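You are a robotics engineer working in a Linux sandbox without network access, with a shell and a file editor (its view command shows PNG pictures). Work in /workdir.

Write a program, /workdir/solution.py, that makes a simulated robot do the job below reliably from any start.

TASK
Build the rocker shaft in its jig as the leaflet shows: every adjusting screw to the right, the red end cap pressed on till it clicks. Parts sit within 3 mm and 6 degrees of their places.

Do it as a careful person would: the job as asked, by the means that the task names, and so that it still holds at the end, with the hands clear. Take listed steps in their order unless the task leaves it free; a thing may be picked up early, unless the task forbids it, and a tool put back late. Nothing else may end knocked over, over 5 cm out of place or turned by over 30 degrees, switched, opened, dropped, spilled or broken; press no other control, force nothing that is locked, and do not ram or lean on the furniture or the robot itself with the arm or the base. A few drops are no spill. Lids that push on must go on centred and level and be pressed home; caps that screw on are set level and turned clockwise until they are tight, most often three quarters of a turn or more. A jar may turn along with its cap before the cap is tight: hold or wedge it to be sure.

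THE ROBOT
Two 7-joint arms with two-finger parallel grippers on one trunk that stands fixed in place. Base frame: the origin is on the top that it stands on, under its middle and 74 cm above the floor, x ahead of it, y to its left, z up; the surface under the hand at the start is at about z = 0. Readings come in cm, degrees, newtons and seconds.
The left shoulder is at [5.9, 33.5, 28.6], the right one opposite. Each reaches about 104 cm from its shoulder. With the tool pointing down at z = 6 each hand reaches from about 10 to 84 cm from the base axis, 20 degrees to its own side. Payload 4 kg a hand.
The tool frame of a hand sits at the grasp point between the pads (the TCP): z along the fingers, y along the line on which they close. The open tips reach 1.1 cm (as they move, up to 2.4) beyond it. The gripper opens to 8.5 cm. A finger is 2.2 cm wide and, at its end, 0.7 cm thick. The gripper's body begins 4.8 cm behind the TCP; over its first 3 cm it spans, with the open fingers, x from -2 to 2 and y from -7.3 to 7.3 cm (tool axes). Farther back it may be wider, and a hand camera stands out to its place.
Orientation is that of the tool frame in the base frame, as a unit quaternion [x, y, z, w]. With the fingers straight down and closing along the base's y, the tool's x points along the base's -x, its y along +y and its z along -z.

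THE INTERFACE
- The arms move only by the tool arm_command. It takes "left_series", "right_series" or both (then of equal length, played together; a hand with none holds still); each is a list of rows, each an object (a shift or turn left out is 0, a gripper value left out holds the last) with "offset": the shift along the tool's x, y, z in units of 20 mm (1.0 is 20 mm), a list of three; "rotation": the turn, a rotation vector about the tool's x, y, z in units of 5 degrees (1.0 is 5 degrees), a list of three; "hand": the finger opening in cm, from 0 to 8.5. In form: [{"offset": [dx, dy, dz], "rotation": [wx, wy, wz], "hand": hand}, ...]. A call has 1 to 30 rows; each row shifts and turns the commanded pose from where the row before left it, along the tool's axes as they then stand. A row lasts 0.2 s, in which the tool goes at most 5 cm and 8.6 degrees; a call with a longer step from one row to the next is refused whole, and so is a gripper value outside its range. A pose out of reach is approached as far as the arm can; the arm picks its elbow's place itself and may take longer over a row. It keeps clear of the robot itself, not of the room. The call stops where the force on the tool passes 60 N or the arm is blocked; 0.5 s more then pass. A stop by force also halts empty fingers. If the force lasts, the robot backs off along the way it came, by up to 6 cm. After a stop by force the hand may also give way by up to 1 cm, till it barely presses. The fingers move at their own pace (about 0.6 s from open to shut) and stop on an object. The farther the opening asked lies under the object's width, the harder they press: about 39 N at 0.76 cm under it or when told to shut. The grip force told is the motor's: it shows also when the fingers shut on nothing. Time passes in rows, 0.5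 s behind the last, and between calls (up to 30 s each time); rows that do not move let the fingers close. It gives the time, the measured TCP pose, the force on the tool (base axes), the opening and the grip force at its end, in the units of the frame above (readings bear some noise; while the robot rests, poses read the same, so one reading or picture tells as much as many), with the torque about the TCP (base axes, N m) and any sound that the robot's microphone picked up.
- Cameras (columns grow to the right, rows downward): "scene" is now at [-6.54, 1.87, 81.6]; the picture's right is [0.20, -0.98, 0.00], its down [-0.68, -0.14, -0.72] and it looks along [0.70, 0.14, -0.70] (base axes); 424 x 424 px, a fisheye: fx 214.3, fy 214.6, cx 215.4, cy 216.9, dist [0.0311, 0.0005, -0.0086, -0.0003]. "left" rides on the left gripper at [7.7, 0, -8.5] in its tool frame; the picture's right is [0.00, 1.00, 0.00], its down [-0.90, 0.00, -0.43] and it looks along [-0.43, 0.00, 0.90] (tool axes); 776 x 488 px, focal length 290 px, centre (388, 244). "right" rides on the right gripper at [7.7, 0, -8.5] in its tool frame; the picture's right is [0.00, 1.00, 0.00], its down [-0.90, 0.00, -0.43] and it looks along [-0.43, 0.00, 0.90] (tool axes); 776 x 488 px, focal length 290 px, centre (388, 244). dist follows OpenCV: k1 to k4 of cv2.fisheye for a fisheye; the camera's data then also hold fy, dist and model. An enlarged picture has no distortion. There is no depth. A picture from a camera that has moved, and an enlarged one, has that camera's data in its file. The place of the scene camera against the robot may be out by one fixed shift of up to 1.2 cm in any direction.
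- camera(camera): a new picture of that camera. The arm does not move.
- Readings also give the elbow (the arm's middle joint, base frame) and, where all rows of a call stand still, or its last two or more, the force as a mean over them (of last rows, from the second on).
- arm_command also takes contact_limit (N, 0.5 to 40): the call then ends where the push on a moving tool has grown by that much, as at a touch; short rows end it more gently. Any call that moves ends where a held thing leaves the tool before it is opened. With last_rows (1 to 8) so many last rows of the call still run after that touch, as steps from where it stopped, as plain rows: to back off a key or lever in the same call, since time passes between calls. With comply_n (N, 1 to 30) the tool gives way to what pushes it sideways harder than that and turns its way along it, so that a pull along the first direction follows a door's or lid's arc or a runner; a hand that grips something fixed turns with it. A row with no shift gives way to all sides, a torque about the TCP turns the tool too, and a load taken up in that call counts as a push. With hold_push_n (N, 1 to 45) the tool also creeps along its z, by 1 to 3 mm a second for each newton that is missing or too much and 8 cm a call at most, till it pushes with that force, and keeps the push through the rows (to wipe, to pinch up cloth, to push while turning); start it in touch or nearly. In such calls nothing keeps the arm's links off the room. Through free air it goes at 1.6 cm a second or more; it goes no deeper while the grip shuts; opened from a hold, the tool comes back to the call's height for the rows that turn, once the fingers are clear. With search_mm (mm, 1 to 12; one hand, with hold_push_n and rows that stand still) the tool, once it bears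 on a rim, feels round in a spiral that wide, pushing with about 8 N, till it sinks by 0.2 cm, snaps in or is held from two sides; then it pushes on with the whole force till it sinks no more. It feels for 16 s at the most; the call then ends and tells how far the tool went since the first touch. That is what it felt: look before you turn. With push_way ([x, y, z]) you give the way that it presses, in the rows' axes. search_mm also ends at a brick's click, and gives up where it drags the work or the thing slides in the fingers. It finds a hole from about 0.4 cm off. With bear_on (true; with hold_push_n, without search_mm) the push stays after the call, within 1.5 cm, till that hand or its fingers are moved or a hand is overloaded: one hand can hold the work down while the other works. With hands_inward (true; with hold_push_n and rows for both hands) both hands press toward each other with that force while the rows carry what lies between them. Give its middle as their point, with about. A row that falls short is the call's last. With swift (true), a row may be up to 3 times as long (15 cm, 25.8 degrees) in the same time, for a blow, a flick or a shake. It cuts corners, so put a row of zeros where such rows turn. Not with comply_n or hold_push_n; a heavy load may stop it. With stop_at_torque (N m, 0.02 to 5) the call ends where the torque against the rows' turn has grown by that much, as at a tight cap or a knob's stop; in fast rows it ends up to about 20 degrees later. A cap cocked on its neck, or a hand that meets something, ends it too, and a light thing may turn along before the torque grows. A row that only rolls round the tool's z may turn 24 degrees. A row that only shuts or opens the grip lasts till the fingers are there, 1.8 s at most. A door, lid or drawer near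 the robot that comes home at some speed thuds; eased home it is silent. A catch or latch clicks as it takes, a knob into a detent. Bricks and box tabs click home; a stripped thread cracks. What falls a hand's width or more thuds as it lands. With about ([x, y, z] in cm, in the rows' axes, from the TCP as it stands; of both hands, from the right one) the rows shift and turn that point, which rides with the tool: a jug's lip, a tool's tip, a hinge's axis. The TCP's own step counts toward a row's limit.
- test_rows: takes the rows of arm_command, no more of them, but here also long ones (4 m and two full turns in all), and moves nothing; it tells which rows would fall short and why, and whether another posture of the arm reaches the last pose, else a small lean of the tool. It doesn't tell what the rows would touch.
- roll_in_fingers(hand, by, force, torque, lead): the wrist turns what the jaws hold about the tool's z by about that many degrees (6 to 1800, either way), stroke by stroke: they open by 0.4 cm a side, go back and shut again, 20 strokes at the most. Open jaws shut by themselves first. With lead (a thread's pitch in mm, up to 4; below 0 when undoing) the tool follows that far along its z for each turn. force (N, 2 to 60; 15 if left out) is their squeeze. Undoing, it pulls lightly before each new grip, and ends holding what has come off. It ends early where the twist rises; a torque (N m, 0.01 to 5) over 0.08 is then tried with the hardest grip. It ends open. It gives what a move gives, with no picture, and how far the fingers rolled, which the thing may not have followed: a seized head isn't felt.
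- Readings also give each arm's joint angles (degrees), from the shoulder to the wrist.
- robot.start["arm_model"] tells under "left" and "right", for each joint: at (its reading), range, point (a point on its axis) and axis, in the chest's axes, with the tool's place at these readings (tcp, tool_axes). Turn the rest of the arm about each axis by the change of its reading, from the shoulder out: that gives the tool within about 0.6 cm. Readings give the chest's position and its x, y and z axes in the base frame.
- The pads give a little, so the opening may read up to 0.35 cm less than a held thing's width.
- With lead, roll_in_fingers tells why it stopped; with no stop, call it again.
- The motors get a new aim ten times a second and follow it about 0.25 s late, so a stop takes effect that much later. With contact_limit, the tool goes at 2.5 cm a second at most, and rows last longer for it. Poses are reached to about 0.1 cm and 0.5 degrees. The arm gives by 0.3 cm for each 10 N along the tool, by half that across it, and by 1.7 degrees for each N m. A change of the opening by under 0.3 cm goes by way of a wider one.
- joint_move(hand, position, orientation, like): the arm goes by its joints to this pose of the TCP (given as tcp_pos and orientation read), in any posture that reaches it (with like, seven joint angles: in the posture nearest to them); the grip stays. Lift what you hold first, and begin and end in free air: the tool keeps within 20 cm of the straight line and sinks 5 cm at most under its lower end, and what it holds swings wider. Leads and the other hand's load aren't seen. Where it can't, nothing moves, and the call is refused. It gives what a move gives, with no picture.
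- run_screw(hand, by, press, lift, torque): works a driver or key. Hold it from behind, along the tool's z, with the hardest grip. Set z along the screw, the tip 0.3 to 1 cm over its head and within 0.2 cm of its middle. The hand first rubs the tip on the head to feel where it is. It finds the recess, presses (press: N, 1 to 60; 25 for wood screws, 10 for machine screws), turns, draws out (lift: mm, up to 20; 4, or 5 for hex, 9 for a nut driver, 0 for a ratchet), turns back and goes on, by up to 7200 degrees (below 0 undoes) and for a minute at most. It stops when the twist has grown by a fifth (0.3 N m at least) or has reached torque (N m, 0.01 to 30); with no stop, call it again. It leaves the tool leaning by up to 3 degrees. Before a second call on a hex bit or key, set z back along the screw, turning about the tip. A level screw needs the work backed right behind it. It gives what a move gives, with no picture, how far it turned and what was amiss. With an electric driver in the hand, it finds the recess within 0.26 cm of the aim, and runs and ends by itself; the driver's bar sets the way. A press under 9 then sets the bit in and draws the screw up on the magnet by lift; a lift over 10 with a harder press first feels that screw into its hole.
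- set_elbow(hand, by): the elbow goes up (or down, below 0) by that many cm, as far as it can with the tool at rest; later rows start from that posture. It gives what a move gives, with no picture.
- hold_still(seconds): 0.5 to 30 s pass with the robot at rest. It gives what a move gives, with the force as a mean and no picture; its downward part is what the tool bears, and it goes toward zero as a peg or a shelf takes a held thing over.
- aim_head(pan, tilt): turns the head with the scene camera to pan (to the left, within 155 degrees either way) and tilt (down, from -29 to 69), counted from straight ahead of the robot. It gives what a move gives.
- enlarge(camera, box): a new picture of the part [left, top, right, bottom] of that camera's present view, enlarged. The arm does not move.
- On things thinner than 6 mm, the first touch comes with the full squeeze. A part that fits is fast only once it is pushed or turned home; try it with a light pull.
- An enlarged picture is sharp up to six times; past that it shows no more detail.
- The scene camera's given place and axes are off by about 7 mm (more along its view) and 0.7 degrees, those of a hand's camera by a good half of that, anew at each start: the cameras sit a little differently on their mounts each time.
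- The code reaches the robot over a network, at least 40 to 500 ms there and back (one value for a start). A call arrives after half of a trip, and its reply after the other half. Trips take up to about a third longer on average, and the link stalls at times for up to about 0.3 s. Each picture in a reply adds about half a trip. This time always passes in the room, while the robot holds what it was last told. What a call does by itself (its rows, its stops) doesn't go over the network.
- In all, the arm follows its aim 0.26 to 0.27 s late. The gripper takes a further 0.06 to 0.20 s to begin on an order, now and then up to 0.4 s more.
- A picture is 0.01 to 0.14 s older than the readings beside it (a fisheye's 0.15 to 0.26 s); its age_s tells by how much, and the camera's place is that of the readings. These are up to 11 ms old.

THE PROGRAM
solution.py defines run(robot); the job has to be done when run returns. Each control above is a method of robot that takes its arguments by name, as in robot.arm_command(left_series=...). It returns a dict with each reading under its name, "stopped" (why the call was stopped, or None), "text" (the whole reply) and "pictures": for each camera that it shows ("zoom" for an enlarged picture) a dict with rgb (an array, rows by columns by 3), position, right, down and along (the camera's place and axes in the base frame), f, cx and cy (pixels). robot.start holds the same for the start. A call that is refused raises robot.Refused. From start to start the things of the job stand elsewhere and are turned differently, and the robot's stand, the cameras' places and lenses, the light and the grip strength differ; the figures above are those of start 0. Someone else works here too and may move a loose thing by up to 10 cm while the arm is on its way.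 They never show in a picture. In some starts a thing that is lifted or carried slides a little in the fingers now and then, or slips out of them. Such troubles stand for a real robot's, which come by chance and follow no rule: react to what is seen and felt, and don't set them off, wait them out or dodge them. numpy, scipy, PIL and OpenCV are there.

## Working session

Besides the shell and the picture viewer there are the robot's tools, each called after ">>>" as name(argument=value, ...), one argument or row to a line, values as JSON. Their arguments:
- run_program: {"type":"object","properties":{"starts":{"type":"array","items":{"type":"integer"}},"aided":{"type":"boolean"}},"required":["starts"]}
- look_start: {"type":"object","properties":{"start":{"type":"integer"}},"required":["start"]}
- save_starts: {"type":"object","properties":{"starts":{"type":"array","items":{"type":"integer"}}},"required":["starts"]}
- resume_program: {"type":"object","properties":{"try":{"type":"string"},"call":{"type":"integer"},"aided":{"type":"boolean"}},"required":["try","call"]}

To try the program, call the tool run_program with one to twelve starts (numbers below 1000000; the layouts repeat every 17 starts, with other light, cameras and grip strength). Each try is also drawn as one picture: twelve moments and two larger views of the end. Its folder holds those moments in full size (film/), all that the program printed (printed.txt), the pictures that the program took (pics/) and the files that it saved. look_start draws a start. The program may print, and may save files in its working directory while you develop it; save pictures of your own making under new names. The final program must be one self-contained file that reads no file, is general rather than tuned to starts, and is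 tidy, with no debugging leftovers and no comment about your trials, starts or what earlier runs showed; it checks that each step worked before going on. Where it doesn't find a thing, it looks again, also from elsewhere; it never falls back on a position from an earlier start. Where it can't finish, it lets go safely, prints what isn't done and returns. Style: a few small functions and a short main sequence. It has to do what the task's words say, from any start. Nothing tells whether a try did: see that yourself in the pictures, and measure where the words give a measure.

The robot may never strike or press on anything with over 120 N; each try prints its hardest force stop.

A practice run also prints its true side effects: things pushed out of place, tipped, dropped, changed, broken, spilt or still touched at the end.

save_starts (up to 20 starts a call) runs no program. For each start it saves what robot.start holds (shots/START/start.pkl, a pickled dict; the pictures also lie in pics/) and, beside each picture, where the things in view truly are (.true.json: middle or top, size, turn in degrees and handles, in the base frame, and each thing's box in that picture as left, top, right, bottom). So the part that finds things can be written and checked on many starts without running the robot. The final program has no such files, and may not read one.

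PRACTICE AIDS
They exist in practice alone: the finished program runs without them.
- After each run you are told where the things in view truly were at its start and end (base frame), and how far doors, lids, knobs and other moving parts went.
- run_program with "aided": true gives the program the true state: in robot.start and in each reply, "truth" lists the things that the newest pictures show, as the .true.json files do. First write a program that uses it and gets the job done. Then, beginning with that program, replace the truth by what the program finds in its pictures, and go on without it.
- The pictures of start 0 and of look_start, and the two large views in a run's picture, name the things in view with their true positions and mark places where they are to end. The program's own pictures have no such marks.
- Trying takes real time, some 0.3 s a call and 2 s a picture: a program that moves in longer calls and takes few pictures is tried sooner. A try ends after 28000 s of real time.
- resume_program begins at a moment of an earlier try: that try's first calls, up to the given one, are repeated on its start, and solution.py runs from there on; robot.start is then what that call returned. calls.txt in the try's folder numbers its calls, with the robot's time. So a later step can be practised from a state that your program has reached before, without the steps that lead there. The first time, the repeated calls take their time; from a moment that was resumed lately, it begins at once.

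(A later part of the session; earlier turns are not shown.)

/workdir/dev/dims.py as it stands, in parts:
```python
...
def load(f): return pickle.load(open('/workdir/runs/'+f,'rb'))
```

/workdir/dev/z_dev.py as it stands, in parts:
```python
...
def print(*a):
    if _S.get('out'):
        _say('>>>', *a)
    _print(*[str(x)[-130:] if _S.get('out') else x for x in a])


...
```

```bash
cd /workdir; sed -n '/inlet rocker/,$p' runs/018_start4/dev.txt | cut -c1-210 | head -24; echo; grep -v "choose_job\|take " runs/018_start35/dev.txt | cut -c1-190 | grep -B2 -A4 ">>>" | head -50
```

```text
[91 162s] examine inlet rocker [  1.61 -19.14   0.8   -5.37   0.  ] c0.55 TRUE [1.0, -19.2, 0.8] -5.0 0 (0.8)
[91 162s] choose_job l cost 3.1 lean 20>20 w2.55 z8 q[ 92  48 -34  82  46  72  46] (0.1)
[97 169s] take w2.52 (0.3)
[100 174s] measure_hold w2.52 d[-0.09  0.07 -0.02] rot[ 0.02 -0.43  0.07] part [ 26.43 -17.8   20.73 -45.07   0.37] TRUE [25.9, -17.5, 20.7] -45.0 0 (0.3)
[103 182s] lower tcp [ 25.79 -17.26  14.71] (0.3)
[107 185s] on_shaft YES inlet rocker [ 26.29 -17.72   5.47 -36.05   0.53] c0.62 TRUE [25.7, -17.5, 5.5] -36.0 0 dz -0.03 dyaw 9.3 each [0.66, 0.59] (2.4)
[116 198s] take w1.36 (0.3)
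[119 203s] set_right left (0.6)
[121 203s] on_shaft YES inlet rocker [ 26.32 -17.69   5.49 -39.79   0.39] c0.63 TRUE [25.8, -17.4, 5.5] -40.0 0 dz -0.01 dyaw 5.6 each [0.63, 0.63] (2.1)
[121 203s] >>> Setback: the inlet rocker doesn't sit in its place.
[131 216s] survey ['jig', 'wall', 'leaflet', 'bin', 'shaft holder', 'washer holder'] inl[ 4 13  1] exh[ 32 -50   1] exh[ 18 -28   1] ped[ -6 -11   1] ped[ 32 -35   1] end[ 45 -28   1] was[ 43 -19   2] spa[ 10 -
[134 234s] agreement shaft 0.62 18.7 (0.0)
[134 234s] on_shaft YES inlet rocker [ 26.31 -17.68   5.5  -39.64   0.16] c0.62 TRUE [25.8, -17.4, 5.5] -40.0 0 dz 0.00 dyaw 5.7 each [0.65, 0.58] (2.2)
[144 258s] take w1.29 (0.3)
[147 262s] set_right left (0.5)
[149 262s] on_shaft YES inlet rocker [ 26.3  -17.72   5.49 -37.34   0.27] c0.66 TRUE [25.7, -17.4, 5.5] -37.0 0 dz -0.01 dyaw 8.0 each [0.7, 0.65] (2.0)
[149 262s] >>> Setback: the inlet rocker doesn't sit in its place.
[159 275s] survey ['jig', 'wall', 'leaflet', 'bin', 'shaft holder', 'washer holder'] inl[ 4 13  1] exh[ 32 -50   1] exh[ 18 -28   1] ped[ -6 -11   1] ped[ 32 -35   1] end[ 45 -28   1] was[ 43 -19   2] spa[ 10 -
[163 294s] agreement shaft 0.62 18.7 (0.0)
[163 294s] on_shaft YES inlet rocker [ 26.31 -17.7    5.51 -37.33   0.14] c0.62 TRUE [25.7, -17.4, 5.5] -37.0 0 dz 0.01 dyaw 8.0 each [0.64, 0.58] (2.2)
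[173 317s] take w1.36 (0.3)
[176 321s] set_right left (0.5)
[178 321s] on_shaft YES inlet rocker [ 26.32 -17.69   5.49 -39.26   0.28] c0.65 TRUE [25.7, -17.4, 5.5] -39.0 0 dz -0.01 dyaw 6.1 each [0.68, 0.65] (2.3)
[178 321s] >>> Setback: the inlet rocker doesn't sit in its place.

[121 232s] examine inlet rocker [ 26.93  13.85   0.8  137.75   0.  ] c0.61 TRUE [27.4, 13.6, 0.8] 137.0 0 (0.9)
[130 243s] arm_command STOP stopped in row 8 (right hand): the held thing left the tool; the commanded pose is now the measured one 
[130 243s] >>> Setback: the inlet rocker slipped out.
[140 254s] survey ['jig', 'wall', 'leaflet', 'bin', 'shaft holder', 'washer holder'] inl[18 28  1] inl[26 12  1] exh[ 23 -36   1] ped[31 33  1] ped[ 33 -35   1] exh[ 22 -27   1] end[ 45 -13 
[144 266s] agreement shaft 0.62 18.9 (0.0)
[144 266s] on_shaft NO inlet rocker [ 30.9   -5.98   5.31 -42.28   0.38] c0.28 TRUE [26.7, 11.9, 0.8] 116.0 0 dz -0.19 dyaw 47.9 each [0.29, 0.26] (2.2)
[151 286s] examine inlet rocker [ 26.34  12.38   0.8  116.08   0.  ] c0.59 TRUE [26.7, 11.9, 0.8] 116.0 0 (0.8)
--
[204 372s] examine exhaust rocker [ 21.83 -26.87   0.8   83.19   0.  ] c0.59 TRUE [21.9, -27.1, 0.8] 83.0 0 (0.8)
[212 384s] arm_command STOP stopped in row 15 (left hand): the held thing left the tool; the commanded pose is now the measured one 
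[212 384s] >>> Setback: the exhaust rocker slipped out.
[222 394s] survey ['jig', 'wall', 'leaflet', 'bin', 'shaft holder', 'washer holder'] inl[18 28  1] exh[ 23 -36   1] exh[ 24 -22   1] ped[31 33  1] end[ 45 -13   1] spa[19 -5  1] was[ 42 -30 
[226 407s] agreement shaft 0.60 16.3 (0.0)
[226 407s] on_shaft NO exhaust rocker [ 30.92  -5.99   9.02 -34.76   0.13] c0.32 TRUE [23.5, -22.1, 0.8] 29.0 0 dz -0.08 dyaw 55.4 each [0.32, 0.32] (1.8)
[229 413s] examine exhaust rocker [ 23.62 -21.93   0.8   28.07   0.  ] c0.65 TRUE [23.5, -22.1, 0.8] 29.0 0 (0.8)
[232 416s] >>> Setback: the exhaust rocker has moved.
[243 428s] survey ['jig', 'wall', 'leaflet', 'bin', 'shaft holder', 'washer holder'] inl[18 28  1] exh[ 20 -17   1] exh[ 23 -36   1] ped[31 33  1] end[ 45 -13   1] spa[19 -5  1] was[ 42 -30 
[249 445s] examine exhaust rocker [ 20.3  -17.27   0.8   30.18   0.  ] c0.65 TRUE [20.2, -17.4, 0.8] 31.0 0 (0.7)
[258 458s] measure_hold w2.51 d[-0.01  0.2   0.03] rot[-0.07  0.29  0.25] part [ 30.57  -6.3   20.73 -90.9    0.21] TRUE [30.7, -6.0, 20.7] -90.0 0 (0.3)
[263 465s] lower tcp [31.07 -5.97 17.35] (0.3)
--
[345 602s] examine exhaust rocker [ 23.03 -36.36   0.8   42.21   0.  ] c0.63 TRUE [22.9, -36.5, 0.8] 43.0 0 (0.6)
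[353 611s] arm_command STOP stopped in row 2 (left hand): the held thing left the tool; the commanded pose is now the measured one 
[353 611s] >>> Setback: the exhaust rocker slipped out.
[364 623s] survey ['jig', 'wall', 'leaflet', 'bin', 'shaft holder', 'washer holder'] exh[ 23 -36   1] end[ 45 -13   1] was[ 42 -30   2] (2.7)
[368 633s] agreement shaft 0.43 9.0 (0.0)
[368 633s] on_shaft NO exhaust rocker [ 30.89  -5.97  16.35 -29.02   0.28] c0.29 TRUE [30.9, -5.7, 9.1] -91.0 0 dz -0.15 dyaw 61.2 each [0.28, 0.3] (1.0)
[371 639s] examine exhaust rocker [ 22.8  -35.68   0.8   33.15   0.  ] c0.62 TRUE [22.7, -35.8, 0.8] 34.0 0 (0.8)
--
[442 738s] on_shaft YES inlet rocker [ 30.85  -5.99  12.93 -90.3    0.3 ] c0.61 TRUE [30.9, -5.4, 12.9] -90.0 0 dz 0.03 dyaw -0.1 each [0.51, 0.39] (0.8)
[442 738s] on_shaft YES exhaust rocker [ 30.87  -5.99  16.55 -90.64   0.37] c0.69 TRUE [30.9, -5.7, 16.5] -90.0 0 dz 0.05 dyaw -0.4 each [0.64, 0.55] (0.8)
[442 738s] >>> The rocker shaft is built.
[446 750s] END
```

```bash
cd /workdir && sed -n '17,90p' runs/018_start36/dev.txt | cut -c1-200 | sed 's/\[.jig.*holder.\]//'
```

```text
[84 189s] lower tcp [31.03  3.92 14.05] (0.2)
[88 192s] on_shaft YES washer [ 31.07   4.05   4.46 -90.07   0.2 ] c0.66 TRUE [31.0, 4.0, 4.5] -61.0 0 dz -0.04 dyaw 0.0 each [0.63, 0.73] (0.8)
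[88 192s] choose_job r cost 1.1 lean 0>0 w2.55 z8 q[ 65  59   0  43   0  78 -53] (0.6)
[94 210s] examine inlet rocker [  34.48   27.52    0.8  -168.63    0.  ] c0.50 TRUE [34.9, 27.6, 0.8] -168.0 0 (0.9)
[94 210s] choose_job r cost 1.1 lean 0>0 w2.55 z8 q[ 65  59   0  43   0  78 -53] (0.1)
[100 217s] take w2.53 (0.3)
[102 223s] arm_command STOP stopped in row 20 (right hand): the held thing left the tool; the commanded pose is now the measured one ['heard: thud']
[102 223s] >>> Setback: the inlet rocker slipped out.
[112 233s] survey  exh[  3 -10   1] exh[ 11 -19   1] inl[32 15  1] ped[ 41 -22   1] ped[54 20  1] end[ 30 -15   1] spa[30 -9  1] was[ 
[116 251s] agreement shaft 0.68 19.0 (0.0)
[116 251s] on_shaft NO inlet rocker [  31.05    4.1     5.52 -150.63    0.14] c0.29 TRUE [31.1, 15.0, 1.1] -49.0 16 dz 0.02 dyaw -60.6 each [0.3, 0.26] (2.2)
[116 251s] choose_job r cost 1.9 lean 0>0 w2.55 z8 q[61 41  0 81  0 58 72] (0.4)
[123 271s] examine inlet rocker [ 31.65  14.71   0.81 -49.94  12.89] c0.49 TRUE [31.1, 15.0, 1.1] -49.0 16 (1.7)
[123 271s] choose_job None (0.0)
[123 271s] choose_job None (0.4)
[123 271s] >>> Setback: the inlet rocker lies out of reach.
[134 285s] survey  exh[  3 -10   1] exh[ 11 -19   1] inl[32 15  1] ped[ 41 -22   1] ped[54 20  1] inl[37 40  1] end[ 30 -15   1] spa[3
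[134 285s] choose_job r cost 1.9 lean 0>0 w2.55 z8 q[61 41  0 81  0 58 72] (0.4)
[139 302s] examine inlet rocker [ 31.65  14.71   0.83 -49.86  12.06] c0.50 TRUE [31.1, 15.0, 1.1] -49.0 16 (1.6)
[139 302s] choose_job None (0.0)
[139 302s] choose_job None (0.4)
[139 302s] >>> Setback: the inlet rocker lies out of reach.
[150 316s] survey  exh[  3 -10   1] exh[ 11 -19   1] inl[32 15  1] ped[ 41 -22   1] ped[54 20  1] end[ 30 -15   1] spa[30 -9  1] was[ 
[150 316s] choose_job r cost 1.9 lean 0>0 w2.55 z8 q[61 41  0 81  0 58 72] (0.5)
[155 339s] examine inlet rocker [ 31.64  14.71   0.87 -49.88  12.08] c0.50 TRUE [31.1, 15.0, 1.1] -49.0 16 (1.6)
[155 339s] choose_job r cost 3.2 lean 0>12 w2.55 z7 q[62 41  1 82 -1 57 68] (0.1)
[162 349s] take w2.75 (0.3)
[165 354s] measure_hold w2.52 d[ 0.23  0.02 -0.18] rot[-2.85  3.14  1.04] part [ 31.08   4.18  20.73 -91.34   4.11] TRUE [31.0, 4.5, 20.7] -91.0 5 (0.3)
[169 363s] lower tcp [30.84  3.62 14.47] (0.3)
[173 366s] on_shaft YES inlet rocker [ 31.09   4.08   5.48 -90.15   0.32] c0.54 TRUE [30.9, 4.5, 5.5] -90.0 0 dz -0.02 dyaw -0.1 each [0.57, 0.5] (2.5)
[173 366s] choose_job l cost 1.6 lean 0>0 w3.8 z7 q[  13   34    0   95    0   50 -131] (0.5)
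[180 388s] examine pedestal [53.46 19.66  1.   27.76  0.  ] c0.58 TRUE [53.1, 20.3, 1.0] 28.0 0 (0.4)
[180 388s] choose_job l cost 1.6 lean 0>0 w3.8 z7 q[  13   34    0   96    0   50 -131] (0.1)
[187 397s] take w3.8 (0.2)
[189 400s] arm_command STOP stopped in row 9 (left hand): the held thing left the tool; the commanded pose is now the measured one 
[189 400s] >>> Setback: the pedestal slipped out.
[199 412s] survey  exh[  3 -10   1] exh[ 11 -19   1] ped[ 41 -22   1] ped[47 28  1] end[ 30 -15   1] inl[37 40  1] spa[30 -9  1] was[ 
[203 425s] agreement shaft 0.69 17.3 (0.0)
[203 425s] on_shaft NO pedestal [ 31.05   4.1    7.31 -86.15   0.33] c0.33 TRUE [47.4, 27.0, 1.0] 32.0 180 dz 0.01 dyaw 3.9 each [0.31, 0.41] (0.8)
[203 425s] choose_job l cost 2.0 lean 0>0 w3.8 z7 q[60 56  0 50  0 74 91] (0.2)
[207 436s] examine pedestal [ 40.8  -22.21   1.   118.59   0.  ] c0.62 TRUE [40.0, -22.7, 1.0] 118.0 0 (0.4)
[207 436s] choose_job l cost 2.0 lean 0>0 w3.8 z7 q[59 56 -2 50  2 74 91] (0.1)
[213 443s] take w3.78 (0.2)
[216 451s] measure_hold w3.78 d[-0.04 -0.11  0.02] rot[0.11 0.23 0.83] part [ 30.71   4.18  20.8  -90.61   0.11] TRUE [31.5, 4.1, 20.8] -91.0 0 (0.1)
[224 463s] lower tcp [33.39  4.05 13.86] (0.2)
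[228 467s] on_shaft YES pedestal [ 31.06   4.09   7.3  -90.41   0.35] c0.54 TRUE [31.8, 4.0, 7.3] -90.0 1 dz -0.00 dyaw -0.3 each [0.5, 0.66] (0.9)
[228 467s] choose_job l cost 2.7 lean 20>20 w2.55 z8 q[ 72  50   1  67 -16  77 -43] (0.5)
[231 473s] examine exhaust rocker [ 11.44 -18.65   0.8  -22.7    0.  ] c0.62 TRUE [11.2, -18.7, 0.8] -23.0 0 (0.3)
[231 473s] choose_job l cost 2.7 lean 20>20 w2.55 z8 q[ 72  50   1  67 -16  77 -43] (0.1)
[237 480s] take w2.55 (0.3)
[239 485s] arm_command STOP None ['heard: thud']
[239 485s] >>> Setback: the exhaust rocker slipped out.
[249 495s] survey  exh[  3 -10   1] end[ 30 -15   1] inl[37 40  1] ped[47 28  1] spa[30 -9  1] was[ 41 -15   2] exh[ 17 -11   1]/89 (8
[253 511s] agreement shaft 0.67 16.2 (0.0)
[253 511s] on_shaft NO exhaust rocker [  31.06    4.07    9.06 -149.79    0.12] c0.28 TRUE [16.7, -11.2, 1.2] 32.0 90 dz -0.04 dyaw -59.7 each [0.28, 0.29] (1.8)
[253 511s] choose_job l cost 12.6 lean 0>0 w7.1 z7 q[ 76  32   0 101   0  47 -16] SETDOWN (0.5)
[257 520s] examine exhaust rocker [ 16.92 -11.06   1.29  32.11  90.32] c0.62 TRUE [16.7, -11.2, 1.2] 32.0 90 (0.8)
[257 520s] choose_job l cost 12.8 lean 0>0 w7.1 z7 q[ 77  32   1 101  -1  47 -18] SETDOWN (0.2)
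[264 529s] take w7.21 (0.2)
[267 534s] measure_hold w7.21 d[-0.04  0.09  0.01] rot[ 1.17 -0.11  0.62] part [ 19.12 -11.68   5.43 -65.62  90.75] TRUE [19.0, -11.5, 5.2] -66.0 90 (0.2)
[275 545s] lower tcp [ 18.88 -11.8    2.17] (0.2)
[277 548s] choose_job l cost 11.6 lean 0>0 w7.1 z7 q[ 74  33   0  98   0  49 -99] SETDOWN (0.6)
[281 560s] examine exhaust rocker [ 19.05 -11.9    1.33 -64.97  89.72] c0.61 TRUE [18.9, -11.8, 1.2] -65.0 90 (0.9)
[281 560s] choose_job l cost 11.7 lean 0>0 w7.1 z7 q[ 74  33   1  98   0  48 -98] SETDOWN (0.2)
[287 568s] take w7.21 (0.3)
[290 571s] measure_hold w7.21 d[-0.12 -0.06 -0.06] rot[-0.26  0.32 -0.19] part [ 18.87 -11.94   5.38 -64.8   90.09] TRUE [18.7, -11.8, 5.2] -65.0 90 (0.2)
[295 579s] lower tcp [ 19.12 -11.67   1.96] (0.3)
[297 582s] choose_job l cost 11.7 lean 0>0 w7.1 z7 q[ 74  33   0  98   0  49 -99] SETDOWN (0.5)
[300 585s] examine exhaust rocker [ 19.11 -11.89   1.32 -65.48  89.64] c0.60 TRUE [18.9, -11.7, 1.2] -65.0 90 (0.7)
[300 585s] choose_job l cost 11.7 lean 0>0 w7.1 z7 q[ 75  33   2  98  -1  48 -97] SETDOWN (0.2)
[306 593s] take w7.18 (0.2)
[309 597s] measure_hold w7.18 d[ 0.1  -0.08  0.01] rot[0.25 0.01 0.05] part [ 18.98 -11.78   5.37 -65.06  89.45] TRUE [18.8, -11.6, 5.2] -65.0 90 (0.2)
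[312 602s] lower tcp [ 19.   -11.85   2.1 ] (0.2)
[314 606s] choose_job l cost 11.7 lean 0>0 w7.1 z7 q[ 74  33   0  98   0  49 -99] SETDOWN (0.5)
```

```bash
cd /workdir/dev && cat > calls.py <<'EOF'
import pickle,sys,glob,numpy as np
from scipy.spatial.transform import Rotation as R
d=glob.glob(f'/workdir/runs/{sys.argv[1]}')[0]; L=pickle.load(open(d+'/log.pkl','rb'))
for i in range(int(sys.argv[2]),min(int(sys.argv[3])+1,len(L))):
    n,kw,r=L[i]
    if isinstance(r,str): print(i,n,'REFUSED',r[:200]); continue
    h=kw.get('hand') or ('left' if 'left_series' in kw else 'right' if 'right_series' in kw else None)
    tr=r.get('truth') or []; tr=tr['things'] if isinstance(tr,dict) else tr
    t=[(x['centre'],x['yaw'],x['tilt']) for x in tr if len(sys.argv)>4 and sys.argv[4] in x['name']]
    if h and f'{h}_tcp_pos' in r:
        m=R.from_quat(r[f'{h}_orientation']).as_matrix()
        print(i,n[:5],h[0],len(kw.get(h+'_series',[])),kw.get('contact_limit',''),r['time_s'],r[f'{h}_tcp_pos'],'y%.1f l%.1f'%(np.degrees(np.arctan2(m[1,1],m[0,1])),np.degrees(np.arccos(-m[2,2]))),'F',r[f'{h}_force'],'w',r[f'{h}_width'],r[f'{h}_grasp_force'],(r['stopped'] or '')[:50],*t)
    else: print(i,n,r['text'][:150] if n=='test_rows' else '',*t)
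EOF
python3 calls.py 018_start4 99 121 inlet | sed 's/(\[3.3, 12.4.*0)//'; python3 calls.py 018_start4 142 149 inlet| sed 's/(\[3.3, 12.4, 0.8\], 28.0, 0)//'
```

```text
99 arm_c l 17  174.4 [25.99, -17.46, 22.71] y45.0 l19.9 F [0.0, 0.4, -1.9] w 2.52 44.6  
100 enlarge  
101 arm_c l 1  175.6 [25.85, -17.31, 21.83] y44.9 l20.0 F [-0.1, 0.3, -1.3] w 2.52 45.1  
102 arm_c l 9 9 178.0 [25.81, -17.28, 20.87] y45.0 l19.9 F [-0.7, -0.5, -1.4] w 2.52 45.1  
103 arm_c l 16 12 181.8 [25.79, -17.26, 14.71] y45.0 l19.9 F [0.4, -0.7, -1.8] w 2.52 44.7  
104 arm_c l 4  183.4 [25.78, -17.25, 14.8] y45.0 l19.9 F [0.6, 0.0, 0.1] w 3.05 0.0  
105 arm_c l 5  184.9 [25.74, -17.19, 26.82] y45.0 l19.7 F [-0.1, 0.3, 0.7] w 3.05 0.0  
106 enlarge  
107 enlarge  
108 arm_c l 1  188.7 [25.74, -17.18, 26.78] y45.0 l19.6 F [0.3, 0.8, -0.4] w 2.65 0.0  
109 joint l 0  191.2 [19.95, -12.77, 22.89] y53.8 l20.1 F [0.0, -0.2, 0.3] w 2.65 0.0  
110 joint l 0  192.6 [19.98, -12.78, 16.94] y53.8 l20.0 F [-0.4, 0.0, 0.8] w 2.65 0.0  
111 enlarge  
112 arm_c l 4  194.0 [21.76, -14.0, 10.73] y54.1 l19.8 F [0.0, -0.4, 0.2] w 2.65 0.0  
113 enlarge  
114 arm_c l 1  195.2 [22.04, -14.25, 9.98] y54.1 l19.8 F [0.3, 0.4, -0.5] w 2.65 0.1  
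115 arm_c l 7 6 197.2 [22.75, -14.94, 7.58] y54.1 l19.8 F [0.3, 0.3, -1.2] w 2.65 0.0  
116 arm_c l 1  198.2 [22.58, -15.08, 7.62] y53.7 l19.9 F [-2.2, -1.0, 0.2] w 1.36 44.5   ([25.7, -17.4, 5.5], -30.0, 1)
117 arm_c l 5 12 199.8 [23.07, -14.56, 7.67] y44.1 l19.6 F [-5.1, -4.7, 0.6] w 1.36 45.2   ([25.8, -17.4, 5.5], -40.0, 1)
118 arm_c l 1  201.4 [23.04, -14.59, 7.66] y44.0 l19.6 F [-0.5, -0.6, 0.2] w 2.58 0.1  
119 arm_c l 5  202.9 [21.15, -11.96, 16.98] y45.0 l20.0 F [-0.1, 0.0, 0.0] w 2.58 0.0  
120 enlarge  
121 enlarge  
142 arm_c l 1  254.4 [22.29, -13.97, 10.08] y50.3 l20.0 F [-0.5, 0.0, 0.8] w 2.57 0.1   ([25.8, -17.4, 5.5], -40.0, 0)
143 arm_c l 7 6 256.4 [22.98, -14.46, 7.65] y50.3 l20.0 F [-0.3, -0.1, 0.7] w 2.57 0.1   ([25.8, -17.4, 5.5], -40.0, 0)
144 arm_c l 1  257.5 [22.56, -14.76, 7.68] y49.5 l20.0 F [-5.4, -3.4, -0.1] w 1.29 44.3   ([25.8, -17.4, 5.5], -33.0, 2)
145 arm_c l 5 12 259.1 [22.85, -14.42, 7.63] y43.9 l20.5 F [-8.9, -4.8, 2.6] w 1.29 45.0   ([25.8, -17.4, 5.5], -38.0, 2)
146 arm_c l 1  260.5 [22.85, -14.4, 7.62] y43.7 l20.5 F [0.4, 0.1, 0.2] w 2.54 0.0   ([25.7, -17.4, 5.5], -37.0, 0)
147 arm_c l 4  262.1 [21.21, -11.65, 16.89] y45.6 l20.2 F [0.5, -0.4, -0.5] w 2.54 0.1   ([25.7, -17.4, 5.5], -37.0, 0)
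148 enlarge   ([25.7, -17.4, 5.5], -37.0, 0)
149 enlarge   ([25.7, -17.4, 5.5], -37.0, 0)
```

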